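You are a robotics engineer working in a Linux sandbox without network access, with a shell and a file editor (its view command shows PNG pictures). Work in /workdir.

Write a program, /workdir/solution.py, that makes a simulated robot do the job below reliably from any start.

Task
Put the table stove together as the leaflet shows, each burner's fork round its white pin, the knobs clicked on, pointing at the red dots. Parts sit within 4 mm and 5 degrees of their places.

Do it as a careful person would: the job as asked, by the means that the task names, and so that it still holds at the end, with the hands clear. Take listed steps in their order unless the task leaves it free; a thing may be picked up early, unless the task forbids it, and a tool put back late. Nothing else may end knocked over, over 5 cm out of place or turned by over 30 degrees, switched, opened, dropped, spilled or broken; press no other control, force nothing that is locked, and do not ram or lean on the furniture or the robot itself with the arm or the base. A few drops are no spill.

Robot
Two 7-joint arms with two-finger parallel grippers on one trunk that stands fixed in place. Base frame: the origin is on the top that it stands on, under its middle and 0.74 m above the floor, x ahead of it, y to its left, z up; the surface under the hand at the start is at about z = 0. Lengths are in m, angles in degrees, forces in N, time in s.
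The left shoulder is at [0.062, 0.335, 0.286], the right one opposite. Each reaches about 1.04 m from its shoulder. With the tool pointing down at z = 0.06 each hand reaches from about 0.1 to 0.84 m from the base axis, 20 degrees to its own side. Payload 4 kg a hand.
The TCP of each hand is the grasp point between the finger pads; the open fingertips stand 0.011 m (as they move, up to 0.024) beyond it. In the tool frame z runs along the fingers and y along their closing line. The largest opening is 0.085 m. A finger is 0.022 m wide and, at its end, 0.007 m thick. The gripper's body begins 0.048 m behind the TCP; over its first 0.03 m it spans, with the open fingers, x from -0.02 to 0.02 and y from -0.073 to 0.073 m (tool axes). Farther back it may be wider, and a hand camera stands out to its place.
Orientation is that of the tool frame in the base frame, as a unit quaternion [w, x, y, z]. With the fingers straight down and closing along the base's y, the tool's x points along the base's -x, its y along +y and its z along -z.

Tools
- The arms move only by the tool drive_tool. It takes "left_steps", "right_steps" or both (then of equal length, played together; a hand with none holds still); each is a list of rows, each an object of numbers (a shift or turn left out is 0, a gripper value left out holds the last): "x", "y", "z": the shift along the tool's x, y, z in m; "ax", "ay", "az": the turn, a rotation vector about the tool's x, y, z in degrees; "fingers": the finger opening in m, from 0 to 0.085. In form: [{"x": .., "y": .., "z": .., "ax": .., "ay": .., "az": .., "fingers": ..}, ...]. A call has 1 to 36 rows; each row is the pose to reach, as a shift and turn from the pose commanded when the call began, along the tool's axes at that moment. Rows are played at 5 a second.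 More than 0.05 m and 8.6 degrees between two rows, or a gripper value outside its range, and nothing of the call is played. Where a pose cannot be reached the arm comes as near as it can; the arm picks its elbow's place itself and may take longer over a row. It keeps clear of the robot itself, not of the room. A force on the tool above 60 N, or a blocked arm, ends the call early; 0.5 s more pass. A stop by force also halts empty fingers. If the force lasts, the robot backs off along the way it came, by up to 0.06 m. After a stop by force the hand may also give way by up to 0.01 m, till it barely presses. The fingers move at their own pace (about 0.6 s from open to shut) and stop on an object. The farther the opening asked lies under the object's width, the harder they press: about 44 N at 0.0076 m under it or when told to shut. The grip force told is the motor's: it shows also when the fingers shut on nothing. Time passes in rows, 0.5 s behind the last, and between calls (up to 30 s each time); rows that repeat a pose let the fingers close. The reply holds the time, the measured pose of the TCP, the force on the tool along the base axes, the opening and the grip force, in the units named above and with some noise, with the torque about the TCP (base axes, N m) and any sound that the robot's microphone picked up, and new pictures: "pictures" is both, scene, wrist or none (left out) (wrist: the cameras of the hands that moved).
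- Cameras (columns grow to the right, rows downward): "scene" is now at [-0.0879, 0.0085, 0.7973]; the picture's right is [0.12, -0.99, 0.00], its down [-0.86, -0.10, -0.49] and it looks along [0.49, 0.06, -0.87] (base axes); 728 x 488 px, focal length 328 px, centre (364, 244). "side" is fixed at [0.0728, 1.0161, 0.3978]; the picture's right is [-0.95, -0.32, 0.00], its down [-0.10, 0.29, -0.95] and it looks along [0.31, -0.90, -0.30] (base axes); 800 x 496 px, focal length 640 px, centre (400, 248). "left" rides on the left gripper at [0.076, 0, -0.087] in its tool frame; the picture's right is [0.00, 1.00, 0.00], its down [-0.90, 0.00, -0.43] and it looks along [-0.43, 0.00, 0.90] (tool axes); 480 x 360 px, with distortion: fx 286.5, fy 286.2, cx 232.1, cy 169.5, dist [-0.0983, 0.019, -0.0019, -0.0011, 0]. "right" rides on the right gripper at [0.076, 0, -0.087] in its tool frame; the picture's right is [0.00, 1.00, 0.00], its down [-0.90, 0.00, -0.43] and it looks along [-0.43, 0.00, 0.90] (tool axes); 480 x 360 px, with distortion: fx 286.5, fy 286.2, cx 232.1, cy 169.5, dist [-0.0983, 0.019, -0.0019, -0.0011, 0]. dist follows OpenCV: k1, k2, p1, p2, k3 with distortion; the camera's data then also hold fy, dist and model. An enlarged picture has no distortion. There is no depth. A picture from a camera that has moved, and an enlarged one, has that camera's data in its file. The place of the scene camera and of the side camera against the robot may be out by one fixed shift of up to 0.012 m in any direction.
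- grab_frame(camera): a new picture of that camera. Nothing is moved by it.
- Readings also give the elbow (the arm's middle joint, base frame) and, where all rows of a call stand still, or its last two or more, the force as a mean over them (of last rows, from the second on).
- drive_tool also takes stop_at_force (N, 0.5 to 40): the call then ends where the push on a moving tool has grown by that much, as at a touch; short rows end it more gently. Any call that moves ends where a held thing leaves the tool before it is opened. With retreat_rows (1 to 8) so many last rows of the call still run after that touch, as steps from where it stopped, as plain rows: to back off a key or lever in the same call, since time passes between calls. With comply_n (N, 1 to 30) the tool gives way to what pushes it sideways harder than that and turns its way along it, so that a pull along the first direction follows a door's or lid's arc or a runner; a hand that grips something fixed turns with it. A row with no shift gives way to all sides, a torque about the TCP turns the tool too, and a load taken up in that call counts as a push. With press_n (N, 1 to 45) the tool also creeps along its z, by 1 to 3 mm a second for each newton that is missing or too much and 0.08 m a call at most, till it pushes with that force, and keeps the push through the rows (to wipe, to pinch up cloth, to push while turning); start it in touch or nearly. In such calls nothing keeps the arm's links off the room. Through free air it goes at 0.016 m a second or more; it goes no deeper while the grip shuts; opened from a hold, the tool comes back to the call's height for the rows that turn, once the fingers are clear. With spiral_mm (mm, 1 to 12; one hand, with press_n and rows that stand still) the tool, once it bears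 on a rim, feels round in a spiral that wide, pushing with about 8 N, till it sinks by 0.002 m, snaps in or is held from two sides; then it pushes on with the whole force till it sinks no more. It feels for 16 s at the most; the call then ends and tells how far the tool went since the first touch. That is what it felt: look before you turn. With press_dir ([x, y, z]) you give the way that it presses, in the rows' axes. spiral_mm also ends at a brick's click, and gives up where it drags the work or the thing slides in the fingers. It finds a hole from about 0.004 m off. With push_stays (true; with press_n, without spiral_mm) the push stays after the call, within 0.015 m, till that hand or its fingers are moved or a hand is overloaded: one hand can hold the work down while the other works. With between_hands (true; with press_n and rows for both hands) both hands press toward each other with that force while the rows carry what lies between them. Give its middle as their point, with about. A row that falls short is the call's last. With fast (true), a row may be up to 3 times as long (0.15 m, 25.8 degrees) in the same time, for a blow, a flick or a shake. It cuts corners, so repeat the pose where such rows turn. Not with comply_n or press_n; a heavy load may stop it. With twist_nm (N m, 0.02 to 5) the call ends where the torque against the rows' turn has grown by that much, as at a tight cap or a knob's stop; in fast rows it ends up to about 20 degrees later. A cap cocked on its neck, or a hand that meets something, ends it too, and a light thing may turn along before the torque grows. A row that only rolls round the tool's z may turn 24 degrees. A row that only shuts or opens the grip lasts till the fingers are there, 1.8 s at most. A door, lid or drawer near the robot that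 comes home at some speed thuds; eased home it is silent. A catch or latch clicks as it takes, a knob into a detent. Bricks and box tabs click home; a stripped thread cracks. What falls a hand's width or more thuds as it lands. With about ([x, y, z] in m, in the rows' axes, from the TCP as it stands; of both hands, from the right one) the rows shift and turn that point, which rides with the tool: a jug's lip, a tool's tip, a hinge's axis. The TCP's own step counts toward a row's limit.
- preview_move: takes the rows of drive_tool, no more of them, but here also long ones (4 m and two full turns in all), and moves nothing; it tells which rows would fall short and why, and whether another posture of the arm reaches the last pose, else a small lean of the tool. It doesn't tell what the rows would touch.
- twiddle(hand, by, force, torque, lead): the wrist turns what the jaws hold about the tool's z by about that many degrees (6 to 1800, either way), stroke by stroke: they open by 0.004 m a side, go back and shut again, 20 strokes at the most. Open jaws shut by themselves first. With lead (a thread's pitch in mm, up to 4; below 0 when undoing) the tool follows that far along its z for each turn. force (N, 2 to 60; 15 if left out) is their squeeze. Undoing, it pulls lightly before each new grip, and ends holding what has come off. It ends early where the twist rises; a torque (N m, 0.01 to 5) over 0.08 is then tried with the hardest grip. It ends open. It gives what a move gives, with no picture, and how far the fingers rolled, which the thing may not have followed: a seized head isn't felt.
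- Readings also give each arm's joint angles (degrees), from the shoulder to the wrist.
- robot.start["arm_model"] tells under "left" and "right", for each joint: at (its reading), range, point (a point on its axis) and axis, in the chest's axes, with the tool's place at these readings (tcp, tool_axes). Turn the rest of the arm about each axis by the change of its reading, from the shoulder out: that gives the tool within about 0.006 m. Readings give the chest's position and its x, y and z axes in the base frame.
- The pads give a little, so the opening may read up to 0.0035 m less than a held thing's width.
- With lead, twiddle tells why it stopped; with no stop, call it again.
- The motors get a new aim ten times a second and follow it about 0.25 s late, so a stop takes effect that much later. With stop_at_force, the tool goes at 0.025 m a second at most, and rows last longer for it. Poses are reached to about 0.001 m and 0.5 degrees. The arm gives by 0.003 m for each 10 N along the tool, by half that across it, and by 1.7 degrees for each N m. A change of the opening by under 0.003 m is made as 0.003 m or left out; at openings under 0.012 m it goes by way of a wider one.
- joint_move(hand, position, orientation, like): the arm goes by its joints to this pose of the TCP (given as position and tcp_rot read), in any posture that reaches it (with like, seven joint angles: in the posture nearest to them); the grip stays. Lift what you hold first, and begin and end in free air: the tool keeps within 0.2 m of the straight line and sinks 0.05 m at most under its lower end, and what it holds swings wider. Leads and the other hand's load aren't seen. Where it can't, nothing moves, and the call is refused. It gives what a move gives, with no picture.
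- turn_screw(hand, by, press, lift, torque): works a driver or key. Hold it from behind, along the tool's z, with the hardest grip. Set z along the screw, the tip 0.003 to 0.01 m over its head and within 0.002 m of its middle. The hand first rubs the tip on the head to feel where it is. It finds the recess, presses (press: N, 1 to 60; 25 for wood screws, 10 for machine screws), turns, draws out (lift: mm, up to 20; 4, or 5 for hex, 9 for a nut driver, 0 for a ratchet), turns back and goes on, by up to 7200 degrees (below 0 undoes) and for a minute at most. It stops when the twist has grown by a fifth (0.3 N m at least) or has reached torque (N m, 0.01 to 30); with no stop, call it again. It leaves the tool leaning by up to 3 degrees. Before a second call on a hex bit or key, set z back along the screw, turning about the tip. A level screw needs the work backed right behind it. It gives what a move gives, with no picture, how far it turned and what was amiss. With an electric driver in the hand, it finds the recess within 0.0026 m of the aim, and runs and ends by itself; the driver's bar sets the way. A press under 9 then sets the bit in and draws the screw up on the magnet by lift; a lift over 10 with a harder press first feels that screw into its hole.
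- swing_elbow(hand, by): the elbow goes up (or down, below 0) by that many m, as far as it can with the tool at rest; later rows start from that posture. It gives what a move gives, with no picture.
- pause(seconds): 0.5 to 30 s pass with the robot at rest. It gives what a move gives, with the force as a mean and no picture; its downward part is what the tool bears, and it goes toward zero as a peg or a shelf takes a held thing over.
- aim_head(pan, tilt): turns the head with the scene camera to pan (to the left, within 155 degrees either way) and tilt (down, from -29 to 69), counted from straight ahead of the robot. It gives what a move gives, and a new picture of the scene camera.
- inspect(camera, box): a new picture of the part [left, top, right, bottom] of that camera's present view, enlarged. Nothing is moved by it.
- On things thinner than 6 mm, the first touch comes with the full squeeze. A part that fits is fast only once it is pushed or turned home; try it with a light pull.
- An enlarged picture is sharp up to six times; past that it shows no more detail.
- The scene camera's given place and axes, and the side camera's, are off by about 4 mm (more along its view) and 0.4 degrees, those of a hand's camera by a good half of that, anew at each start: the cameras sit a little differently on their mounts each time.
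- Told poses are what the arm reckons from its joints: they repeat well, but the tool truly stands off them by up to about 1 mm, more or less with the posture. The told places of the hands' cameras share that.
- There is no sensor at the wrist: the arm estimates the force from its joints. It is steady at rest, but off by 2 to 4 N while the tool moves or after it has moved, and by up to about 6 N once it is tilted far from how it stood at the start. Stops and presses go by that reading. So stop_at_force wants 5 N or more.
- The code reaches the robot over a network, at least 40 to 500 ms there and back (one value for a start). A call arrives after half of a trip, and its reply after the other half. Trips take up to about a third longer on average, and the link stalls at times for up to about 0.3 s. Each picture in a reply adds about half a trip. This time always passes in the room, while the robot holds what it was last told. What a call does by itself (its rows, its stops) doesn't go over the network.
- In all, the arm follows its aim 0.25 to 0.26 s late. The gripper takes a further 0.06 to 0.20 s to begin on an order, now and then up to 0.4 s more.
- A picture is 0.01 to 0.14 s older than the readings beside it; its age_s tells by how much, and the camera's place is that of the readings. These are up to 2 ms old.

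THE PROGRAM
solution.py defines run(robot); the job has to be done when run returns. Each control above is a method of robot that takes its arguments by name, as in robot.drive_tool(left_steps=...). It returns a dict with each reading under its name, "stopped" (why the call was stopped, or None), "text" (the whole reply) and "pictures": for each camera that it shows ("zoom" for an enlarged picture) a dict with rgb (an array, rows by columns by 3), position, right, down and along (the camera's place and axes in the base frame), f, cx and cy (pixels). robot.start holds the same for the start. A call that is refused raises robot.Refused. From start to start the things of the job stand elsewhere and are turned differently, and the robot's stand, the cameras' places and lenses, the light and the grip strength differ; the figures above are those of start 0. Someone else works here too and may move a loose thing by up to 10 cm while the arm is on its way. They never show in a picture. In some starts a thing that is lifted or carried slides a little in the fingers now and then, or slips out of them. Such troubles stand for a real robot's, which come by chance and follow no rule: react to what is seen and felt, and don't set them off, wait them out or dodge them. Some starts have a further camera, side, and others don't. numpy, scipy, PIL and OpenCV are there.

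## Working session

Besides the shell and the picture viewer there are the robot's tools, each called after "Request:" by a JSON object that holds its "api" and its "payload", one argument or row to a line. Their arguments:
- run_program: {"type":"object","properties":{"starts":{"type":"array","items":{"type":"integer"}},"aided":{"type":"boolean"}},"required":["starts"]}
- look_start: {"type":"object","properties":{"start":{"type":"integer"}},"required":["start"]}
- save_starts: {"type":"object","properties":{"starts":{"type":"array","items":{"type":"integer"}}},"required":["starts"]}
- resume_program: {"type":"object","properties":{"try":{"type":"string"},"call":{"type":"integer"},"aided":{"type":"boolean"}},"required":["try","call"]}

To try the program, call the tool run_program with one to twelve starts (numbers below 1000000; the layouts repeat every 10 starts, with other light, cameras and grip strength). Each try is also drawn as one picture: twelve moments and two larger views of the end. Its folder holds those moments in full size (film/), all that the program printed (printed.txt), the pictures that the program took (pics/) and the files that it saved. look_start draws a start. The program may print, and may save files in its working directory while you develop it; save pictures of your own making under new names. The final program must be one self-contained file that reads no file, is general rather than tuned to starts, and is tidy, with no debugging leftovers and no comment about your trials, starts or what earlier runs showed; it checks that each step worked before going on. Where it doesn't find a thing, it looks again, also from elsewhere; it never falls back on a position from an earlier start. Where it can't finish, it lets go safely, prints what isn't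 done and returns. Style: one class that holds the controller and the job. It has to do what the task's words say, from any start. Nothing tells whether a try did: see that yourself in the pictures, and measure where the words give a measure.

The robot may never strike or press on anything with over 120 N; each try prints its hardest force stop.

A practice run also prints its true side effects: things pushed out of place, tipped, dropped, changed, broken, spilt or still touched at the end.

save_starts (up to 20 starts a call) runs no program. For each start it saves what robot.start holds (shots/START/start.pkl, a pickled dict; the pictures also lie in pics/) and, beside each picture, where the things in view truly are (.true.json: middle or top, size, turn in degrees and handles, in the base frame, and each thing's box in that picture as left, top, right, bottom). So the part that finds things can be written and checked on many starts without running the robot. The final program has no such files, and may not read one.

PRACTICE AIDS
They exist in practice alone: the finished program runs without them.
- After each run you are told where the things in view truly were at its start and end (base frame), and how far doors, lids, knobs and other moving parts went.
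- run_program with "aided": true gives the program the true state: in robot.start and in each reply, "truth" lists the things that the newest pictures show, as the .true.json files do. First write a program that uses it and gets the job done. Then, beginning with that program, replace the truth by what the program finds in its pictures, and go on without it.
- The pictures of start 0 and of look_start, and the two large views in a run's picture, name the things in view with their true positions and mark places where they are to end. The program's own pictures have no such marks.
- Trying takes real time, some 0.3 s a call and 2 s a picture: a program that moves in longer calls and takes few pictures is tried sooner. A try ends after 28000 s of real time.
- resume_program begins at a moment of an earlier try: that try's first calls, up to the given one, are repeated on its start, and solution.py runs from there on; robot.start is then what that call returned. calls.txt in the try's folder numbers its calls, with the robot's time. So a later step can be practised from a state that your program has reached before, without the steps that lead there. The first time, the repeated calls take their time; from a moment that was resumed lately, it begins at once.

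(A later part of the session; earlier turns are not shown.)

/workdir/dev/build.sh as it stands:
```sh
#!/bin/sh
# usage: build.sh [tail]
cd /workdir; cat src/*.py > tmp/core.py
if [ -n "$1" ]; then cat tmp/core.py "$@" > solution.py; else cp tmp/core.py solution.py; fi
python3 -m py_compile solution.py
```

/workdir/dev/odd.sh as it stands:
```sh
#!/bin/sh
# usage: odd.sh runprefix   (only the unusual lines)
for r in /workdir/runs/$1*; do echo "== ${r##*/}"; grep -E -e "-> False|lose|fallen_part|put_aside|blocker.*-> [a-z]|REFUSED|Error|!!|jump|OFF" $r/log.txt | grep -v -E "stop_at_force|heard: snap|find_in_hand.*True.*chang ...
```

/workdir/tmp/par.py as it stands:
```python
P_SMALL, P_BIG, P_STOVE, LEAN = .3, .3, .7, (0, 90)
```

Request:
{"api": "run_program", "payload": {
  "starts": [110,111,112,113,114,115,116,117,118,119],
  "aided": true
}}

```text
start 110: the program ran to its end; ended at 998 s after 464 calls; force stops 0; side effects: none; picture: runs/022_start110/film.png
truly, at the start (base frame, m): table stove middle [0.329, -0.001, 0.057], turned 6.0 degrees; drip pan middle [0.231, 0.308, 0.008], turned -85.0 degrees; large burner middle [0.277, 0.467, 0.016], turned 70.0 degrees; large flame ring middle [0.225, 0.195, 0.01], turned 0.0 degrees; large burner cap middle [0.654, 0.468, 0.008], turned 35.0 degrees; pan support middle [0.458, 0.378, 0.037], turned -94.0 degrees; knob ring middle [0.406, 0.2, 0.005], turned -119.0 degrees; drip pan middle [0.281, -0.242, 0.008], turned -83.0 degrees; small burner middle [0.316, -0.397, 0.016], turned 77.0 degrees; small flame ring middle [0.164, -0.405, 0.01], turned -90.0 degrees; small burner cap middle [0.574, -0.46, 0.008], turned -75.0 degrees; pan support middle [0.582, -0.305, 0.037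], turned 3.0 degrees; knob ring middle [0.402, -0.315, 0.005], turned -83.0 degrees; gas knob middle [0.195, 0.47, 0.014], turned -130.0 degrees; gas knob middle [0.39, -0.452, 0.014], turned 48.0 degrees; leaflet middle [0.685, 0.049, 0.133], turned -92.0 degrees
truly, at the end (base frame, m): table stove middle [0.329, -0.001, 0.057], turned 6.0 degrees; drip pan middle [0.225, 0.022, 0.078], turned -50.0 degrees; large burner middle [0.225, 0.028, 0.092], turned 5.0 degrees; large flame ring middle [0.225, 0.022, 0.11], turned -9.0 degrees; large burner cap middle [0.225, 0.021, 0.12], turned -55.0 degrees; pan support middle [0.408, 0.043, 0.107], turned -84.0 degrees; knob ring middle [0.239, -0.101, 0.075], turned 113.0 degrees; drip pan middle [0.408, 0.043, 0.078], turned 164.0 degrees; small burner middle [0.408, 0.048, 0.092], turned 6.0 degrees; small flame ring middle [0.408, 0.042, 0.11], turned -174.0 degrees; small burner cap middle [0.408, 0.043, 0.12], turned -9.0 degrees; pan support middle [0.225, 0.022, 0.107], turned 6.0 degrees; knob ring middle [0.422, -0.08, 0.075], turned -77.0 degrees; gas knob middle [0.421, -0.079, 0.093], turned 6.0 degrees; gas knob middle [0.239, -0.1, 0.093], turned 6.0 degrees
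The stove is put together.
real 1275 pics 120

start 111: the program ran to its end; ended at 767 s after 404 calls; force stops 0; side effects: none; picture: runs/022_start111/film.png
truly, at the start (base frame, m): table stove middle [0.347, -0.265, 0.057], turned -87.0 degrees; drip pan middle [0.286, 0.056, 0.008], turned -81.0 degrees; large burner middle [0.187, 0.191, 0.016], turned 63.0 degrees; large flame ring middle [0.382, 0.255, 0.01], turned 45.0 degrees; large burner cap middle [0.278, 0.335, 0.008], turned -89.0 degrees; pan support middle [0.478, 0.077, 0.037], turned 26.0 degrees; knob ring middle [0.389, 0.345, 0.005], turned 83.0 degrees; drip pan middle [0.167, -0.585, 0.008], turned -12.0 degrees; small burner middle [0.3, -0.595, 0.016], turned -174.0 degrees; small flame ring middle [0.217, -0.72, 0.01], turned -168.0 degrees; small burner cap middle [0.465, -0.793, 0.008], turned -72.0 degrees; pan support middle [0.502, -0.597, 0.037], turned -26.0 degrees; knob ring middle [0.646, -0.699, 0.005], turned 90.0 degrees; gas knob middle [0.292, 0.222, 0.014], turned -59.0 degrees; gas knob middle [0.314, -0.74, 0.014], turned 25.0 degrees; leaflet middle [0.704, -0.205, 0.133], turned -88.0 degrees
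truly, at the end (base frame, m): table stove middle [0.347, -0.265, 0.057], turned -87.0 degrees; drip pan middle [0.376, -0.162, 0.078], turned -34.0 degrees; large burner middle [0.383, -0.161, 0.092], turned -87.0 degrees; large flame ring middle [0.377, -0.162, 0.11], turned 18.0 degrees; large burner cap middle [0.377, -0.162, 0.12], turned -146.0 degrees; pan support middle [0.386, -0.346, 0.107], turned -87.0 degrees; knob ring middle [0.263, -0.352, 0.075], turned 100.0 degrees; drip pan middle [0.386, -0.345, 0.078], turned 63.0 degrees; small burner middle [0.391, -0.345, 0.092], turned -88.0 degrees; small flame ring middle [0.385, -0.345, 0.11], turned -90.0 degrees; small burner cap middle [0.386, -0.345, 0.12], turned -24.0 degrees; pan support middle [0.377, -0.162, 0.107], turned 93.0 degrees; knob ring middle [0.253, -0.168, 0.075], turned -87.0 degrees; gas knob middle [0.263, -0.352, 0.093], turned -88.0 degrees; gas knob middle [0.254, -0.168, 0.093], turned -87.0 degrees
The stove is put together.
real 1145 pics 114

start 112: the program ran to its end; ended at 1322 s after 575 calls; force stops 0; side effects: none; picture: runs/022_start112/film.png
truly, at the start (base frame, m): table stove middle [0.318, -0.049, 0.057], turned -180.0 degrees; drip pan middle [0.223, 0.314, 0.008], turned -25.0 degrees; large burner middle [0.206, 0.486, 0.016], turned -155.0 degrees; large flame ring middle [0.459, 0.39, 0.01], turned 69.0 degrees; large burner cap middle [0.635, 0.355, 0.008], turned 147.0 degrees; pan support middle [0.484, 0.194, 0.037], turned 103.0 degrees; knob ring middle [0.65, 0.537, 0.005], turned 147.0 degrees; drip pan middle [0.197, -0.288, 0.008], turned 86.0 degrees; small flame ring middle [0.424, -0.498, 0.01], turned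 118.0 degrees; small burner cap middle [0.405, -0.427, 0.008], turned 90.0 degrees; pan support middle [0.494, -0.301, 0.037], turned -93.0 degrees; knob ring middle [0.646, -0.475, 0.005], turned -76.0 degrees; gas knob middle [0.435, 0.545, 0.014], turned 32.0 degrees; gas knob middle [0.322, -0.412, 0.014], turned -111.0 degrees; leaflet middle [0.705, -0.027, 0.133], turned -89.0 degrees
truly, at the end (base frame, m): table stove middle [0.318, -0.049, 0.057], turned -180.0 degrees; drip pan middle [0.235, -0.084, 0.078], turned 7.0 degrees; large burner middle [0.419, -0.09, 0.092], turned -180.0 degrees; large flame ring middle [0.419, -0.085, 0.11], turned 9.0 degrees; large burner cap middle [0.419, -0.086, 0.12], turned 101.0 degrees; pan support middle [0.234, -0.084, 0.107], turned -90.0 degrees; knob ring middle [0.234, 0.039, 0.075], turned 56.0 degrees; drip pan middle [0.418, -0.084, 0.078], turned -139.0 degrees; small burner middle [0.234, -0.09, 0.092], turned -178.0 degrees; small flame ring middle [0.234, -0.084, 0.11], turned -152.0 degrees; small burner cap middle [0.235, -0.084, 0.12], turned 180.0 degrees; pan support middle [0.419, -0.084, 0.107], turned -90.0 degrees; knob ring middle [0.419, 0.04, 0.075], turned -2.0 degrees; gas knob middle [0.419, 0.039, 0.093], turned -180.0 degrees; gas knob middle [0.235, 0.039, 0.093], turned -180.0 degrees
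The stove is put together.
real 1596 pics 149

start 113: the program ran to its end; ended at 789 s after 385 calls; force stops 0; side effects: none; picture: runs/022_start113/film.png
truly, at the start (base frame, m): table stove middle [0.356, -0.26, 0.057], turned -90.0 degrees; drip pan middle [0.198, 0.03, 0.008], turned -97.0 degrees; large burner middle [0.218, 0.158, 0.016], turned -158.0 degrees; large flame ring middle [0.415, 0.345, 0.01], turned 133.0 degrees; large burner cap middle [0.17, 0.302, 0.008], turned 100.0 degrees; pan support middle [0.501, 0.041, 0.037], turned -10.0 degrees; knob ring middle [0.35, 0.053, 0.005], turned -147.0 degrees; drip pan middle [0.29, -0.55, 0.008], turned -90.0 degrees; small burner middle [0.102, -0.595, 0.016], turned 159.0 degrees; small flame ring middle [0.16, -0.391, 0.01], turned 150.0 degrees; small burner cap middle [0.358, -0.777, 0.008], turned 149.0 degrees; pan support middle [0.452, -0.555, 0.037], turned -92.0 degrees; knob ring middle [0.509, -0.716, 0.005], turned 92.0 degrees; gas knob middle [0.305, 0.334, 0.014], turned -93.0 degrees; gas knob middle [0.226, -0.72, 0.014], turned -6.0 degrees; leaflet middle [0.706, -0.351, 0.133], turned -90.0 degrees
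truly, at the end (base frame, m): table stove middle [0.356, -0.26, 0.057], turned -90.0 degrees; drip pan middle [0.392, -0.343, 0.078], turned -22.0 degrees; large burner middle [0.397, -0.159, 0.092], turned -90.0 degrees; large flame ring middle [0.392, -0.159, 0.11], turned 88.0 degrees; large burner cap middle [0.392, -0.159, 0.12], turned 130.0 degrees; pan support middle [0.39, -0.343, 0.107], turned 180.0 degrees; knob ring middle [0.268, -0.159, 0.075], turned -162.0 degrees; drip pan middle [0.39, -0.159, 0.078], turned 105.0 degrees; small burner middle [0.397, -0.343, 0.092], turned -90.0 degrees; small flame ring middle [0.391, -0.343, 0.11], turned 105.0 degrees; small burner cap middle [0.392, -0.343, 0.12], turned -150.0 degrees; pan support middle [0.392, -0.159, 0.107], turned 0.0 degrees; knob ring middle [0.267, -0.343, 0.075], turned 91.0 degrees; gas knob middle [0.268, -0.343, 0.093], turned -90.0 degrees; gas knob middle [0.268, -0.159, 0.093], turned -90.0 degrees
The stove is put together.
real 1040 pics 109

start 114: the program ran to its end; ended at 793 s after 379 calls; force stops 0; side effects: none; picture: runs/022_start114/film.png
truly, at the start (base frame, m): table stove middle [0.334, 0.036, 0.057], turned -25.0 degrees; drip pan middle [0.262, 0.338, 0.008], turned -100.0 degrees; large burner middle [0.146, 0.478, 0.016], turned 36.0 degrees; large flame ring middle [0.57, 0.563, 0.01], turned 7.0 degrees; large burner cap middle [0.292, 0.479, 0.008], turned 160.0 degrees; pan support middle [0.475, 0.363, 0.037], turned -76.0 degrees; knob ring middle [0.441, 0.638, 0.005], turned 5.0 degrees; drip pan middle [0.216, -0.259, 0.008], turned -88.0 degrees; small burner middle [0.25, -0.398, 0.016], turned -56.0 degrees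; small flame ring middle [0.552, -0.502, 0.01], turned -7.0 degrees; small burner cap middle [0.623, -0.319, 0.008], turned 44.0 degrees; pan support middle [0.466, -0.31, 0.037], turned 0.0 degrees; knob ring middle [0.614, -0.419, 0.005], turned 31.0 degrees; gas knob middle [0.206, 0.565, 0.014], turned 77.0 degrees; gas knob middle [0.182, -0.499, 0.014], turned 135.0 degrees; leaflet middle [0.683, -0.008, 0.133], turned -89.0 degrees
truly, at the end (base frame, m): table stove middle [0.334, 0.036, 0.057], turned -25.0 degrees; drip pan middle [0.258, 0.11, 0.078], turned -81.0 degrees; large burner middle [0.26, 0.115, 0.092], turned -24.0 degrees; large flame ring middle [0.257, 0.11, 0.11], turned -96.0 degrees; large burner cap middle [0.257, 0.11, 0.12], turned 76.0 degrees; pan support middle [0.425, 0.032, 0.107], turned -115.0 degrees; knob ring middle [0.206, -0.003, 0.075], turned -125.0 degrees; drip pan middle [0.425, 0.033, 0.078], turned 52.0 degrees; small burner middle [0.426, 0.038, 0.092], turned -25.0 degrees; small flame ring middle [0.425, 0.033, 0.11], turned 59.0 degrees; small burner cap middle [0.426, 0.033, 0.12], turned 94.0 degrees; pan support middle [0.257, 0.11, 0.107], turned -24.0 degrees; knob ring middle [0.373, -0.078, 0.075], turned 81.0 degrees; gas knob middle [0.206, -0.002, 0.093], turned -24.0 degrees; gas knob middle [0.373, -0.078, 0.093], turned -24.0 degrees
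The stove is put together.
real 979 pics 107

start 115: the program ran to its end; ended at 648 s after 372 calls; force stops 0; side effects: none; picture: runs/022_start115/film.png
truly, at the start (base frame, m): table stove middle [0.302, 0.043, 0.057], turned 175.0 degrees; drip pan middle [0.211, 0.324, 0.008], turned 6.0 degrees; large burner middle [0.114, 0.523, 0.016], turned -135.0 degrees; large flame ring middle [0.366, 0.504, 0.01], turned -104.0 degrees; large burner cap middle [0.645, 0.424, 0.008], turned 118.0 degrees; pan support middle [0.465, 0.337, 0.037], turned -102.0 degrees; knob ring middle [0.587, 0.605, 0.005], turned -151.0 degrees; drip pan middle [0.291, -0.232, 0.008], turned -149.0 degrees; small burner middle [0.202, -0.371, 0.016], turned -56.0 degrees; small flame ring middle [0.376, -0.385, 0.01], turned 135.0 degrees; small burner cap middle [0.481, -0.461, 0.008], turned 150.0 degrees; pan support middle [0.527, -0.287, 0.037], turned -68.0 degrees; knob ring middle [0.205, -0.462, 0.005], turned 15.0 degrees; gas knob middle [0.248, 0.527, 0.014], turned -101.0 degrees; gas knob middle [0.33, -0.477, 0.014], turned 33.0 degrees; leaflet middle [0.677, 0.083, 0.133], turned -93.0 degrees
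truly, at the end (base frame, m): table stove middle [0.302, 0.043, 0.057], turned 175.0 degrees; drip pan middle [0.4, -0.001, 0.078], turned -149.0 degrees; large burner middle [0.399, -0.007, 0.092], turned 176.0 degrees; large flame ring middle [0.399, -0.002, 0.11], turned 176.0 degrees; large burner cap middle [0.4, -0.002, 0.12], turned 52.0 degrees; pan support middle [0.218, 0.015, 0.107], turned 175.0 degrees; knob ring middle [0.41, 0.122, 0.075], turned 114.0 degrees; drip pan middle [0.217, 0.015, 0.078], turned 131.0 degrees; small burner middle [0.216, 0.01, 0.092], turned 176.0 degrees; small flame ring middle [0.218, 0.016, 0.11], turned -140.0 degrees; small burner cap middle [0.217, 0.016, 0.12], turned -125.0 degrees; pan support middle [0.4, -0.001, 0.107], turned -5.0 degrees; knob ring middle [0.227, 0.138, 0.075], turned 100.0 degrees; gas knob middle [0.227, 0.138, 0.093], turned 175.0 degrees; gas knob middle [0.411, 0.121, 0.093], turned 175.0 degrees
The stove is put together.
real 927 pics 104

start 116: the program ran to its end; ended at 724 s after 363 calls; force stops 0; side effects: none; picture: runs/022_start116/film.png
truly, at the start (base frame, m): table stove middle [0.316, -0.276, 0.057], turned -93.0 degrees; drip pan middle [0.2, 0.034, 0.008], turned 62.0 degrees; large burner middle [0.039, 0.126, 0.016], turned 150.0 degrees; large flame ring middle [0.057, -0.115, 0.01], turned 131.0 degrees; large burner cap middle [0.286, 0.276, 0.008], turned 107.0 degrees; pan support middle [0.592, 0.15, 0.037], turned -122.0 degrees; knob ring middle [0.339, 0.178, 0.005], turned -54.0 degrees; drip pan middle [0.249, -0.572, 0.008], turned -84.0 degrees; small burner middle [0.13, -0.701, 0.016], turned 174.0 degrees; small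 flame ring middle [0.366, -0.836, 0.01], turned 153.0 degrees; small burner cap middle [0.229, -0.826, 0.008], turned -75.0 degrees; pan support middle [0.533, -0.645, 0.037], turned -170.0 degrees; knob ring middle [0.564, -0.793, 0.005], turned -116.0 degrees; gas knob middle [0.155, 0.204, 0.014], turned -14.0 degrees; gas knob middle [0.246, -0.72, 0.014], turned 95.0 degrees; leaflet middle [0.606, -0.272, 0.133], turned -91.0 degrees
truly, at the end (base frame, m): table stove middle [0.316, -0.276, 0.057], turned -93.0 degrees; drip pan middle [0.356, -0.178, 0.078], turned 13.0 degrees; large burner middle [0.36, -0.178, 0.092], turned -94.0 degrees; large flame ring middle [0.355, -0.178, 0.11], turned 173.0 degrees; large burner cap middle [0.356, -0.177, 0.12], turned 60.0 degrees; pan support middle [0.347, -0.361, 0.107], turned 87.0 degrees; knob ring middle [0.232, -0.171, 0.075], turned -162.0 degrees; drip pan middle [0.347, -0.36, 0.078], turned -40.0 degrees; small burner middle [0.352, -0.361, 0.092], turned -93.0 degrees; small flame ring middle [0.346, -0.361, 0.11], turned -150.0 degrees; small burner cap middle [0.347, -0.361, 0.12], turned -3.0 degrees; pan support middle [0.356, -0.177, 0.107], turned -3.0 degrees; knob ring middle [0.223, -0.354, 0.075], turned 151.0 degrees; gas knob middle [0.224, -0.355, 0.093], turned -92.0 degrees; gas knob middle [0.233, -0.171, 0.093], turned -93.0 degrees
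The stove is put together.
real 910 pics 106

start 117: the program ran to its end; ended at 635 s after 361 calls; force stops 0; side effects: none; picture: runs/022_start117/film.png
truly, at the start (base frame, m): table stove middle [0.254, -0.296, 0.057], turned 93.0 degrees; drip pan middle [0.188, 0.041, 0.008], turned 40.0 degrees; large burner middle [0.095, 0.185, 0.016], turned -67.0 degrees; large flame ring middle [0.606, 0.115, 0.01], turned -8.0 degrees; large burner cap middle [0.371, 0.261, 0.008], turned 150.0 degrees; pan support middle [0.387, 0.021, 0.037], turned -100.0 degrees; knob ring middle [0.439, 0.18, 0.005], turned 170.0 degrees; drip pan middle [0.062, -0.603, 0.008], turned 160.0 degrees; small burner middle [0.261, -0.739, 0.016], turned 18.0 degrees; small flame ring middle [0.257, -0.593, 0.01], turned -34.0 degrees; small burner cap middle [0.476, -0.789, 0.008], turned 114.0 degrees; pan support middle [0.416, -0.618, 0.037], turned 173.0 degrees; knob ring middle [0.454, -0.879, 0.005], turned -129.0 degrees; gas knob middle [0.175, 0.189, 0.014], turned 111.0 degrees; gas knob middle [0.269, -0.844, 0.014], turned 165.0 degrees; leaflet middle [0.634, -0.305, 0.133], turned -88.0 degrees
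truly, at the end (base frame, m): table stove middle [0.254, -0.296, 0.057], turned 93.0 degrees; drip pan middle [0.224, -0.399, 0.078], turned 72.0 degrees; large burner middle [0.219, -0.398, 0.092], turned 93.0 degrees; large flame ring middle [0.224, -0.398, 0.11], turned 54.0 degrees; large burner cap middle [0.224, -0.398, 0.12], turned 137.0 degrees; pan support middle [0.224, -0.398, 0.107], turned -177.0 degrees; knob ring middle [0.347, -0.393, 0.075], turned 113.0 degrees; drip pan middle [0.216, -0.214, 0.078], turned 177.0 degrees; small burner middle [0.211, -0.214, 0.092], turned 92.0 degrees; small flame ring middle [0.216, -0.214, 0.11], turned 27.0 degrees; small burner cap middle [0.217, -0.215, 0.12], turned 116.0 degrees; pan support middle [0.216, -0.215, 0.107], turned -177.0 degrees; knob ring middle [0.339, -0.209, 0.075], turned -53.0 degrees; gas knob middle [0.347, -0.393, 0.093], turned 93.0 degrees; gas knob middle [0.339, -0.209, 0.093], turned 92.0 degrees
The stove is put together.
real 909 pics 106

start 118: the program ran to its end; ended at 844 s after 400 calls; force stops 0; side effects: none; picture: runs/022_start118/film.png
truly, at the start (base frame, m): table stove middle [0.353, -0.069, 0.057], turned -89.0 degrees; drip pan middle [0.096, 0.172, 0.008], turned -169.0 degrees; large burner middle [0.174, 0.441, 0.016], turned 64.0 degrees; large flame ring middle [0.383, 0.536, 0.01], turned -87.0 degrees; large burner cap middle [0.468, 0.421, 0.008], turned -88.0 degrees; pan support middle [0.486, 0.277, 0.037], turned 84.0 degrees; knob ring middle [0.283, 0.349, 0.005], turned -26.0 degrees; drip pan middle [0.383, -0.368, 0.008], turned -78.0 degrees; small burner middle [0.135, -0.516, 0.016], turned 83.0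 degrees; small flame ring middle [0.181, -0.379, 0.01], turned 9.0 degrees; small burner cap middle [0.392, -0.571, 0.008], turned -180.0 degrees; pan support middle [0.608, -0.381, 0.037], turned 145.0 degrees; knob ring middle [0.525, -0.604, 0.005], turned 173.0 degrees; gas knob middle [0.258, 0.427, 0.014], turned -10.0 degrees; gas knob middle [0.24, -0.549, 0.014], turned -137.0 degrees; leaflet middle [0.71, -0.005, 0.133], turned -89.0 degrees
truly, at the end (base frame, m): table stove middle [0.353, -0.069, 0.057], turned -89.0 degrees; drip pan middle [0.388, 0.033, 0.078], turned 102.0 degrees; large burner middle [0.393, 0.033, 0.092], turned -90.0 degrees; large flame ring middle [0.388, 0.032, 0.11], turned -159.0 degrees; large burner cap middle [0.388, 0.032, 0.12], turned -162.0 degrees; pan support middle [0.39, -0.151, 0.107], turned -89.0 degrees; knob ring middle [0.267, -0.152, 0.075], turned -135.0 degrees; drip pan middle [0.389, -0.15, 0.078], turned -49.0 degrees; small burner middle [0.394, -0.151, 0.092], turned -89.0 degrees; small flame ring middle [0.39, -0.151, 0.11], turned -65.0 degrees; small burner cap middle [0.39, -0.15, 0.12], turned -119.0 degrees; pan support middle [0.387, 0.034, 0.107], turned -89.0 degrees; knob ring middle [0.265, 0.032, 0.075], turned -133.0 degrees; gas knob middle [0.266, -0.152, 0.093], turned -89.0 degrees; gas knob middle [0.264, 0.032, 0.093], turned -89.0 degrees
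The stove is put together.
real 1103 pics 112

start 119: the program ran to its end; ended at 815 s after 411 calls; force stops 0; side effects: none; picture: runs/022_start119/film.png
truly, at the start (base frame, m): table stove middle [0.295, -0.242, 0.057], turned -90.0 degrees; drip pan middle [0.193, 0.072, 0.008], turned -55.0 degrees; large burner middle [0.027, 0.202, 0.016], turned 157.0 degrees; large flame ring middle [0.25, 0.226, 0.01], turned 165.0 degrees; large burner cap middle [0.529, 0.095, 0.008], turned 76.0 degrees; pan support middle [0.379, 0.09, 0.037], turned 2.0 degrees; knob ring middle [0.389, 0.282, 0.005], turned 149.0 degrees; drip pan middle [0.044, -0.505, 0.008], turned 85.0 degrees; small burner middle [0.02, -0.727, 0.016], turned 14.0 degrees; small flame ring middle [0.446, -0.673, 0.01], turned 9.0 degrees; small burner cap middle [0.262, -0.697, 0.008], turned 146.0 degrees; pan support middle [0.351, -0.536, 0.037], turned -90.0 degrees; knob ring middle [0.497, -0.516, 0.005], turned 13.0 degrees; gas knob middle [0.22, 0.374, 0.014], turned 162.0 degrees; gas knob middle [0.116, -0.826, 0.014], turned 148.0 degrees; leaflet middle [0.583, -0.232, 0.133], turned -91.0 degrees
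truly, at the end (base frame, m): table stove middle [0.295, -0.242, 0.057], turned -90.0 degrees; drip pan middle [0.329, -0.143, 0.078], turned -116.0 degrees; large burner middle [0.335, -0.142, 0.092], turned -90.0 degrees; large flame ring middle [0.329, -0.141, 0.11], turned 120.0 degrees; large burner cap middle [0.33, -0.142, 0.12], turned 61.0 degrees; pan support middle [0.331, -0.326, 0.107], turned -180.0 degrees; knob ring middle [0.207, -0.326, 0.075], turned 134.0 degrees; drip pan middle [0.33, -0.325, 0.078], turned 72.0 degrees; small burner middle [0.335, -0.325, 0.092], turned -90.0 degrees; small flame ring middle [0.329, -0.325, 0.11], turned 54.0 degrees; small burner cap middle [0.329, -0.326, 0.12], turned -154.0 degrees; pan support middle [0.33, -0.142, 0.107], turned -90.0 degrees; knob ring middle [0.206, -0.142, 0.075], turned 178.0 degrees; gas knob middle [0.207, -0.325, 0.093], turned -90.0 degrees; gas knob middle [0.207, -0.141, 0.093], turned -90.0 degrees
The stove is put together.
real 1082 pics 113
```

```bash
cd /workdir; dev/odd.sh 022 150 | grep -v "^c[0-9]* search" | head -c 14000
```

```text
== 022_start110
== 022_start111
c47 > lose drip pan<281.3 55.5 0.0 y0.0 t0.0>s0.97n130 True
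c63 fallen_part 3 drip pan [290. 55. 0.] 115 -> drip pan<206.0 47.1 0.0 y-2.3 t0.0>s0.85n654 T0 E[-1. 0.1 0. ] tt0/0
c78 fallen_part 6 drip pan [206. 47. 8.] 15 -> drip pan<206.1 47.1 0.0 y58.0 t0.0>s0.84n1342 T0 E[-0.9 0.1 0. ] tt0/0
c78 pick drip pan 0 -> False 
== 022_start112
c100 measure large -> False large burner<199.8 490.8 0.0 y-155.9 t0.0>s0.03n186
c101 pick large burner 0 -> False 
c103 pick large burner 0 -> False 
c238 !! joint_move ['stopped (right hand): the held thing left the tool; the commanded pose is now the measured one']
c239 > lose pan support<494.5 -302.5 133.3 y-3.2 t0.3>s0.97n194 True
c255 fallen_part 3 pan support [ 505. -298. 0.] 115 -> pan support<470.5 -305.9 0.0 y96.1 t0.0>s0.91n779 T0 E[-0.5 -0.9 -0. ]dy0 tt0/0
c270 fallen_part 6 pan support [ 470. -306. 37.] 15 -> pan support<470.5 -306.1 0.0 y96.1 t0.0>s0.91n1617 T0 E[-0.5 -1.1 0. ]dy0 tt0/0
c342 !! joint_move ['stopped (left hand): the held thing left the tool; the commanded pose is now the measured one']
c343 slide left <654.9 490.9 147.8 y10.9 t0.9> -> False err[-2.2 8.4 0.3] 0.8 q[17 49 -1 60 0 71 4] F[0.6, 2.2, -1.0] w0.0
c343 > lose knob ring<654.1 490.7 95.4 y-4.1 t0.4>s0.97n107 True
c359 fallen_part 3 knob ring [659. 501. 0.] 115 -> knob ring<650.1 516.0 0.0 y-15.8 t0.0>s0.85n621 T0 E[ 0.1 -1. -0.5] tt0/0
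c374 fallen_part 6 knob ring [650. 516. 4.] 15 -> knob ring<650.0 515.9 0.0 y49.0 t0.0>s0.80n1252 T0 E[-0. -1.1 -0.5] tt0/0
c405 !! joint_move ['heard: thud', 'stopped (left hand): the held thing left the tool; the commanded pose is now the measured one']
c406 > lose gas knob<507.9 299.8 127.8 y-70.9 t0.3>s0.96n108 True
c422 fallen_part 3 gas knob [508. 302. 0.] 115 -> None None
c437 fallen_part 3 gas knob [482. 127. 0.] 115 -> None None
c452 fallen_part 3 gas knob [333. 303. 0.] 115 -> None None
c467 fallen_part 3 gas knob [383. 178. 0.] 115 -> None None
c482 fallen_part 3 gas knob [683. 301. 0.] 115 -> gas knob<640.7 364.4 0.0 y39.7 t0.0>s0.92n332 T0 E[-0.3 -0.6 -0.5]dy-0 tt0/0
c497 fallen_part 6 gas knob [641. 364. 14.] 15 -> gas knob<640.7 364.5 0.0 y39.6 t0.0>s0.93n666 T0 E[-0.3 -0.5 -0.4]dy-0 tt0/0
== 022_start113
== 022_start114
c65 measure drip -> False drip pan<211.7 -256.3 0.0 y0.0 t0.0>s0.03n131
c66 pick drip pan 1 -> False 
c68 pick drip pan 1 -> False 
== 022_start115
== 022_start116
== 022_start117
c145 measure small -> False small flame ring<254.4 -595.1 0.0 y0.0 t0.0>s0.02n92
c146 pick small flame ring 1 -> False 
c148 pick small flame ring 1 -> False 
== 022_start118
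c168 !! drive_tool ['stopped in row 4 (left hand): the held thing left the tool; the commanded pose is now the measured one']
c169 > lose large burner cap<465.6 421.4 89.2 y-0.2 t0.7>s0.73n70 True
c185 fallen_part 3 large burner cap [463. 410. 0.] 115 -> large burner cap<466.2 450.6 0.0 y-0.7 t0.0>s0.79n340 T0 E[-0.8 -0.4 -0.1] tt0/0
c200 fallen_part 6 large burner cap [466. 451. 8.] 15 -> large burner cap<466.3 450.7 0.0 y178.5 t0.0>s0.80n678 T0 E[-0.7 -0.3 -0.1] tt0/0
== 022_start119
```

```bash
cd /workdir; echo "P_SMALL, P_BIG, P_STOVE, LEAN = .14, .2, .85, (0, 90)" > tmp/par.py; dev/build.sh dev/log.py dev/drop.py tmp/par.py; tail -3 solution.py
```

```text
        raise InterruptedError
    C.pick = g
P_SMALL, P_BIG, P_STOVE, LEAN = .14, .2, .85, (0, 90)
```

Request:
{"api": "run_program", "payload": {
  "starts": [120,121,122,123,124,125,127,128],
  "aided": true
}}

```text
start 120: the program ran to its end; ended at 2111 s after 846 calls; force stops 0; side effects: none; picture: runs/023_start120/film.png
truly, at the start (base frame, m): table stove middle [0.329, -0.001, 0.057], turned 6.0 degrees; drip pan middle [0.231, 0.308, 0.008], turned -85.0 degrees; large burner middle [0.277, 0.467, 0.016], turned 70.0 degrees; large flame ring middle [0.225, 0.195, 0.01], turned 0.0 degrees; large burner cap middle [0.654, 0.468, 0.008], turned 35.0 degrees; pan support middle [0.458, 0.378, 0.037], turned -94.0 degrees; knob ring middle [0.406, 0.2, 0.005], turned -119.0 degrees; drip pan middle [0.281, -0.242, 0.008], turned -83.0 degrees; small burner middle [0.316, -0.397, 0.016], turned 77.0 degrees; small flame ring middle [0.164, -0.405, 0.01], turned -90.0 degrees; small burner cap middle [0.574, -0.46, 0.008], turned -75.0 degrees; pan support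 middle [0.582, -0.305, 0.037], turned 3.0 degrees; knob ring middle [0.402, -0.315, 0.005], turned -83.0 degrees; gas knob middle [0.195, 0.47, 0.014], turned -130.0 degrees; gas knob middle [0.39, -0.452, 0.014], turned 48.0 degrees; leaflet middle [0.685, 0.049, 0.133], turned -92.0 degrees
truly, at the end (base frame, m): table stove middle [0.329, -0.001, 0.057], turned 6.0 degrees; drip pan middle [0.406, 0.042, 0.078], turned 146.0 degrees; large burner middle [0.225, 0.028, 0.092], turned 6.0 degrees; large flame ring middle [0.225, 0.022, 0.11], turned -9.0 degrees; large burner cap middle [0.225, 0.021, 0.12], turned -49.0 degrees; pan support middle [0.225, 0.022, 0.107], turned -84.0 degrees; knob ring middle [0.239, -0.1, 0.075], turned 113.0 degrees; drip pan middle [0.224, 0.022, 0.078], turned -120.0 degrees; small burner middle [0.407, 0.049, 0.092], turned 6.0 degrees; small flame ring middle [0.409, 0.043, 0.11], turned -173.0 degrees; small burner cap middle [0.409, 0.043, 0.12], turned 7.0 degrees; pan support middle [0.408, 0.042, 0.107], turned -173.0 degrees; knob ring middle [0.421, -0.079, 0.075], turned -68.0 degrees; gas knob middle [0.422, -0.079, 0.093], turned 7.0 degrees; gas knob middle [0.239, -0.1, 0.093], turned 7.0 degrees
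The stove is put together.
real 3357 pics 198

start 121: the program ran to its end; ended at 7574 s after 2618 calls; force stops 0; side effects: none; picture: runs/023_start121/film.png
truly, at the start (base frame, m): table stove middle [0.347, -0.265, 0.057], turned -87.0 degrees; drip pan middle [0.286, 0.056, 0.008], turned -81.0 degrees; large burner middle [0.187, 0.191, 0.016], turned 63.0 degrees; large flame ring middle [0.382, 0.255, 0.01], turned 45.0 degrees; large burner cap middle [0.278, 0.335, 0.008], turned -89.0 degrees; pan support middle [0.478, 0.077, 0.037], turned 26.0 degrees; knob ring middle [0.389, 0.345, 0.005], turned 83.0 degrees; drip pan middle [0.167, -0.585, 0.008], turned -12.0 degrees; small burner middle [0.3, -0.595, 0.016], turned -174.0 degrees; small flame ring middle [0.217, -0.72, 0.01], turned -168.0 degrees; small burner cap middle [0.465, -0.793, 0.008], turned -72.0 degrees; pan support middle [0.502, -0.597, 0.037], turned -26.0 degrees; knob ring middle [0.646, -0.699, 0.005], turned 90.0 degrees; gas knob middle [0.292, 0.222, 0.014], turned -59.0 degrees; gas knob middle [0.314, -0.74, 0.014], turned 25.0 degrees; leaflet middle [0.704, -0.205, 0.133], turned -88.0 degrees
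truly, at the end (base frame, m): table stove middle [0.347, -0.265, 0.057], turned -87.0 degrees; drip pan middle [0.376, -0.162, 0.078], turned -139.0 degrees; large burner middle [0.382, -0.161, 0.092], turned -88.0 degrees; large flame ring middle [0.376, -0.161, 0.11], turned 9.0 degrees; large burner cap middle [0.375, -0.16, 0.12], turned -121.0 degrees; pan support middle [0.385, -0.346, 0.107], turned -88.0 degrees; knob ring middle [0.255, -0.168, 0.075], turned 10.0 degrees; drip pan middle [0.387, -0.345, 0.078], turned 63.0 degrees; small burner middle [0.391, -0.346, 0.092], turned -88.0 degrees; small flame ring middle [0.386, -0.346, 0.11], turned -91.0 degrees; small burner cap middle [0.386, -0.345, 0.12], turned -90.0 degrees; pan support middle [0.377, -0.162, 0.107], turned 93.0 degrees; knob ring middle [0.437, -0.356, 0.093], turned -109.0 degrees; gas knob middle [0.292, 0.222, 0.014], turned -59.0 degrees; gas knob middle [0.314, -0.74, 0.014], turned 25.0 degrees
Stopped: the knob ring is not to be found. Not fitted: knob ring, gas knob, gas knob
real 8052 pics 529

start 122: the program ran to its end; ended at 4629 s after 1704 calls; force stops 0; side effects: none; picture: runs/023_start122/film.png
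truly, at the start (base frame, m): table stove middle [0.318, -0.049, 0.057], turned -180.0 degrees; drip pan middle [0.223, 0.314, 0.008], turned -25.0 degrees; large burner middle [0.206, 0.486, 0.016], turned -155.0 degrees; large flame ring middle [0.459, 0.39, 0.01], turned 69.0 degrees; large burner cap middle [0.635, 0.355, 0.008], turned 147.0 degrees; pan support middle [0.484, 0.194, 0.037], turned 103.0 degrees; knob ring middle [0.65, 0.537, 0.005], turned 147.0 degrees; drip pan middle [0.197, -0.288, 0.008], turned 86.0 degrees; small burner middle [0.126, -0.439, 0.016], turned 160.0 degrees; small flame ring middle [0.424, -0.498, 0.01], turned 118.0 degrees; small burner cap middle [0.405, -0.427, 0.008], turned 90.0 degrees; pan support middle [0.494, -0.301, 0.037], turned -93.0 degrees; knob ring middle [0.646, -0.475, 0.005], turned -76.0 degrees; gas knob middle [0.436, 0.545, 0.014], turned 32.0 degrees; gas knob middle [0.322, -0.412, 0.014], turned -111.0 degrees; leaflet middle [0.705, -0.027, 0.133], turned -89.0 degrees
truly, at the end (base frame, m): table stove middle [0.318, -0.049, 0.057], turned -180.0 degrees; drip pan middle [0.419, -0.084, 0.078], turned -144.0 degrees; large burner middle [0.419, -0.089, 0.092], turned 178.0 degrees; large flame ring middle [0.419, -0.082, 0.11], turned 18.0 degrees; large burner cap middle [0.42, -0.082, 0.12], turned 96.0 degrees; pan support middle [0.235, -0.085, 0.107], turned -90.0 degrees; knob ring middle [0.234, 0.039, 0.075], turned 73.0 degrees; drip pan middle [0.233, -0.084, 0.078], turned -38.0 degrees; small burner middle [0.235, -0.09, 0.092], turned -178.0 degrees; small flame ring middle [0.235, -0.084, 0.11], turned -152.0 degrees; small burner cap middle [0.235, -0.084, 0.12],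 turned -178.0 degrees; pan support middle [0.42, -0.084, 0.107], turned -90.0 degrees; knob ring middle [0.419, 0.04, 0.075], turned -14.0 degrees; gas knob middle [0.419, 0.039, 0.093], turned -179.0 degrees; gas knob middle [0.188, -0.139, 0.085], turned 42.0 degrees
Stopped: the gas knob is not to be found. Not fitted: gas knob
real 5778 pics 351

start 123: the program ran to its end; ended at 4712 s after 1489 calls; force stops 0; side effects: none; picture: runs/023_start123/film.png
truly, at the start (base frame, m): table stove middle [0.356, -0.26, 0.057], turned -90.0 degrees; drip pan middle [0.198, 0.03, 0.008], turned -97.0 degrees; large burner middle [0.218, 0.158, 0.016], turned -158.0 degrees; large flame ring middle [0.415, 0.345, 0.01], turned 133.0 degrees; large burner cap middle [0.17, 0.302, 0.008], turned 100.0 degrees; pan support middle [0.501, 0.041, 0.037], turned -10.0 degrees; knob ring middle [0.35, 0.053, 0.005], turned -147.0 degrees; drip pan middle [0.29, -0.55, 0.008], turned -90.0 degrees; small burner middle [0.102, -0.595, 0.016], turned 159.0 degrees; small flame ring middle [0.16, -0.391, 0.01], turned 150.0 degrees; small burner cap middle [0.358, -0.777, 0.008], turned 149.0 degrees; pan support middle [0.452, -0.555, 0.037], turned -92.0 degrees; knob ring middle [0.509, -0.716, 0.005], turned 92.0 degrees; gas knob middle [0.305, 0.334, 0.014], turned -93.0 degrees; gas knob middle [0.226, -0.72, 0.014], turned -6.0 degrees; leaflet middle [0.706, -0.351, 0.133], turned -90.0 degrees
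truly, at the end (base frame, m): table stove middle [0.356, -0.26, 0.057], turned -90.0 degrees; drip pan middle [0.391, -0.16, 0.078], turned -157.0 degrees; large burner middle [0.397, -0.16, 0.092], turned -90.0 degrees; large flame ring middle [0.392, -0.16, 0.11], turned 88.0 degrees; large burner cap middle [0.101, -0.324, 0.008], turned -52.0 degrees; pan support middle [0.501, 0.041, 0.037], turned -10.0 degrees; knob ring middle [0.35, 0.053, 0.005], turned -147.0 degrees; drip pan middle [0.391, -0.343, 0.078], turned 53.0 degrees; small burner middle [0.397, -0.343, 0.092], turned -92.0 degrees; small flame ring middle [0.392, -0.342, 0.11], turned 105.0 degrees; small burner cap middle [0.358, -0.777, 0.008], turned 149.0 degrees; pan support middle [0.452, -0.555, 0.037], turned -92.0 degrees; knob ring middle [0.509, -0.716, 0.005], turned 92.0 degrees; gas knob middle [0.305, 0.334, 0.014], turned -93.0 degrees; gas knob middle [0.226, -0.72, 0.014], turned -6.0 degrees
Stopped: the large burner cap is not to be found. Not fitted: large burner cap, small burner cap, pan support, pan support, knob ring, knob ring, gas knob, gas knob
real 5971 pics 295

start 124: the program ran to its end; ended at 1770 s after 769 calls; force stops 0; side effects: none; picture: runs/023_start124/film.png
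truly, at the start (base frame, m): table stove middle [0.334, 0.036, 0.057], turned -25.0 degrees; drip pan middle [0.262, 0.338, 0.008], turned -100.0 degrees; large burner middle [0.146, 0.478, 0.016], turned 36.0 degrees; large flame ring middle [0.57, 0.563, 0.01], turned 7.0 degrees; large burner cap middle [0.292, 0.479, 0.008], turned 160.0 degrees; pan support middle [0.474, 0.363, 0.037], turned -76.0 degrees; knob ring middle [0.441, 0.638, 0.005], turned 5.0 degrees; drip pan middle [0.216, -0.259, 0.008], turned -88.0 degrees; small burner middle [0.25, -0.397, 0.016], turned -56.0 degrees; small flame ring middle [0.553, -0.502, 0.01], turned -7.0 degrees; small burner cap middle [0.623, -0.319, 0.008], turned 44.0 degrees; pan support middle [0.466, -0.31, 0.037], turned 0.0 degrees; knob ring middle [0.614, -0.419, 0.005], turned 31.0 degrees; gas knob middle [0.205, 0.566, 0.014], turned 77.0 degrees; leaflet middle [0.683, -0.008, 0.133], turned -89.0 degrees
truly, at the end (base frame, m): table stove middle [0.334, 0.036, 0.057], turned -25.0 degrees; drip pan middle [0.257, 0.11, 0.078], turned -64.0 degrees; large burner middle [0.26, 0.115, 0.092], turned -25.0 degrees; large flame ring middle [0.257, 0.109, 0.11], turned -93.0 degrees; large burner cap middle [0.257, 0.109, 0.12], turned 76.0 degrees; pan support middle [0.424, 0.033, 0.107], turned -114.0 degrees; knob ring middle [0.206, -0.002, 0.075], turned -125.0 degrees; drip pan middle [0.425, 0.033, 0.078], turned 21.0 degrees; small burner middle [0.426, 0.039, 0.092], turned -25.0 degrees; small flame ring middle [0.424, 0.034, 0.11], turned 59.0 degrees; small burner cap middle [0.424, 0.034, 0.12], turned 94.0 degrees; pan support middle [0.258, 0.111, 0.107], turned -25.0 degrees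; knob ring middle [0.373, -0.078, 0.075], turned 81.0 degrees; gas knob middle [0.373, -0.078, 0.093], turned -25.0 degrees; gas knob middle [0.206, -0.002, 0.093], turned -24.0 degrees
The stove is put together.
real 2880 pics 187

start 125: the program ran to its end; ended at 1516 s after 455 calls; force stops 0; side effects: none; picture: runs/023_start125/film.png
truly, at the start (base frame, m): table stove middle [0.302, 0.043, 0.057], turned 175.0 degrees; drip pan middle [0.211, 0.324, 0.008], turned 6.0 degrees; large burner middle [0.114, 0.523, 0.016], turned -135.0 degrees; large flame ring middle [0.366, 0.504, 0.01], turned -104.0 degrees; large burner cap middle [0.645, 0.424, 0.008], turned 118.0 degrees; pan support middle [0.465, 0.337, 0.037], turned -102.0 degrees; knob ring middle [0.587, 0.605, 0.005], turned -151.0 degrees; drip pan middle [0.291, -0.232, 0.008], turned -149.0 degrees; small burner middle [0.202, -0.371, 0.016], turned -56.0 degrees; small flame ring middle [0.376, -0.385, 0.01], turned 135.0 degrees; small burner cap middle [0.481, -0.461, 0.008], turned 150.0 degrees; pan support middle [0.527, -0.287, 0.037], turned -68.0 degrees; knob ring middle [0.205, -0.462, 0.005], turned 15.0 degrees; gas knob middle [0.248, 0.527, 0.014], turned -101.0 degrees; gas knob middle [0.33, -0.477, 0.014], turned 33.0 degrees; leaflet middle [0.677, 0.083, 0.133], turned -93.0 degrees
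truly, at the end (base frame, m): table stove middle [0.302, 0.043, 0.057], turned 175.0 degrees; drip pan middle [0.217, 0.015, 0.078], turned 30.0 degrees; large burner middle [0.399, -0.007, 0.092], turned 173.0 degrees; large flame ring middle [0.366, 0.504, 0.01], turned -104.0 degrees; large burner cap middle [0.645, 0.424, 0.008], turned 118.0 degrees; pan support middle [0.465, 0.337, 0.037], turned -102.0 degrees; knob ring middle [0.587, 0.605, 0.005], turned -151.0 degrees; drip pan middle [0.4, 0.0, 0.078], turned -34.0 degrees; small burner middle [0.711, 0.539, 0.021], turned 57.0 degrees; small flame ring middle [0.376, -0.385, 0.01], turned 135.0 degrees; small burner cap middle [0.481, -0.461, 0.008], turned 150.0 degrees; pan support middle [0.527, -0.287, 0.037], turned -68.0 degrees; knob ring middle [0.205, -0.462, 0.005], turned 15.0 degrees; gas knob middle [0.248, 0.527, 0.014], turned -101.0 degrees; gas knob middle [0.33, -0.477, 0.014], turned 33.0 degrees
Stopped: the small burner lies out of reach. Not fitted: small burner, large flame ring, small flame ring, large burner cap, small burner cap, pan support, pan support, knob ring, knob ring, gas knob, gas knob
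real 3712 pics 96

start 127: the program ran to its end; ended at 975 s after 487 calls; force stops 0; side effects: none; picture: runs/023_start127/film.png
truly, at the start (base frame, m): table stove middle [0.254, -0.296, 0.057], turned 93.0 degrees; drip pan middle [0.188, 0.041, 0.008], turned 40.0 degrees; large burner middle [0.095, 0.185, 0.016], turned -67.0 degrees; large flame ring middle [0.606, 0.115, 0.01], turned -8.0 degrees; large burner cap middle [0.371, 0.261, 0.008], turned 150.0 degrees; pan support middle [0.387, 0.021, 0.037], turned -100.0 degrees; knob ring middle [0.439, 0.18, 0.005], turned 170.0 degrees; drip pan middle [0.062, -0.603, 0.008], turned 160.0 degrees; small burner middle [0.261, -0.739, 0.016], turned 18.0 degrees; small flame ring middle [0.257, -0.593, 0.01], turned -34.0 degrees; small burner cap middle [0.476, -0.789, 0.008], turned 114.0 degrees; pan support middle [0.416, -0.618, 0.037], turned 173.0 degrees; knob ring middle [0.454, -0.879, 0.005], turned -129.0 degrees; gas knob middle [0.175, 0.189, 0.014], turned 111.0 degrees; gas knob middle [0.269, -0.844, 0.014], turned 165.0 degrees
truly, at the end (base frame, m): table stove middle [0.254, -0.296, 0.057], turned 93.0 degrees; drip pan middle [0.223, -0.399, 0.078], turned 31.0 degrees; large burner middle [0.218, -0.399, 0.092], turned 93.0 degrees; large flame ring middle [0.224, -0.398, 0.11], turned 54.0 degrees; large burner cap middle [0.224, -0.398, 0.12], turned -172.0 degrees; pan support middle [0.224, -0.398, 0.107], turned -178.0 degrees; knob ring middle [0.347, -0.393, 0.075], turned 113.0 degrees; drip pan middle [0.215, -0.215, 0.078], turned 178.0 degrees; small burner middle [0.21, -0.215, 0.092], turned 93.0 degrees; small flame ring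 middle [0.215, -0.215, 0.11], turned 13.0 degrees; small burner cap middle [0.215, -0.215, 0.12], turned 116.0 degrees; pan support middle [0.216, -0.215, 0.107], turned -177.0 degrees; knob ring middle [0.339, -0.209, 0.075], turned -52.0 degrees; gas knob middle [0.347, -0.393, 0.093], turned 92.0 degrees; gas knob middle [0.339, -0.209, 0.093], turned 93.0 degrees
The stove is put together.
real 1197 pics 131

start 128: the program ran to its end; ended at 1093 s after 501 calls; force stops 0; side effects: none; picture: runs/023_start128/film.png
truly, at the start (base frame, m): table stove middle [0.353, -0.069, 0.057], turned -89.0 degrees; drip pan middle [0.096, 0.172, 0.008], turned -169.0 degrees; large burner middle [0.174, 0.441, 0.016], turned 64.0 degrees; large flame ring middle [0.383, 0.536, 0.01], turned -87.0 degrees; large burner cap middle [0.468, 0.421, 0.008], turned -88.0 degrees; pan support middle [0.486, 0.277, 0.037], turned 84.0 degrees; knob ring middle [0.283, 0.349, 0.005], turned -26.0 degrees; drip pan middle [0.383, -0.368, 0.008], turned -78.0 degrees; small burner middle [0.135, -0.516, 0.016], turned 83.0 degrees; small flame ring middle [0.181, -0.379, 0.01], turned 9.0 degrees; small burner cap middle [0.392, -0.571, 0.008], turned -180.0 degrees; pan support middle [0.608, -0.381, 0.037], turned 145.0 degrees; knob ring middle [0.525, -0.604, 0.005], turned 173.0 degrees; gas knob middle [0.258, 0.427, 0.014], turned -10.0 degrees; gas knob middle [0.24, -0.549, 0.014], turned -137.0 degrees; leaflet middle [0.71, -0.005, 0.133], turned -89.0 degrees
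truly, at the end (base frame, m): table stove middle [0.353, -0.069, 0.057], turned -89.0 degrees; drip pan middle [0.388, 0.032, 0.078], turned 102.0 degrees; large burner middle [0.392, 0.032, 0.092], turned -90.0 degrees; large flame ring middle [0.387, 0.032, 0.11], turned -161.0 degrees; large burner cap middle [0.387, 0.031, 0.12], turned -133.0 degrees; pan support middle [0.39, -0.151, 0.107], turned 91.0 degrees; knob ring middle [0.266, -0.153, 0.075], turned -132.0 degrees; drip pan middle [0.389, -0.151, 0.078], turned -19.0 degrees; small burner middle [0.395, -0.151, 0.092], turned -89.0 degrees; small flame ring middle [0.39, -0.151, 0.11], turned -66.0 degrees; small burner cap middle [0.391, -0.15, 0.12], turned -119.0 degrees; pan support middle [0.387, 0.033, 0.107], turned -89.0 degrees; knob ring middle [0.265, 0.032, 0.075], turned -126.0 degrees; gas knob middle [0.266, -0.152, 0.093], turned -91.0 degrees; gas knob middle [0.264, 0.032, 0.093], turned -91.0 degrees
The stove is put together.
real 1452 pics 134
```

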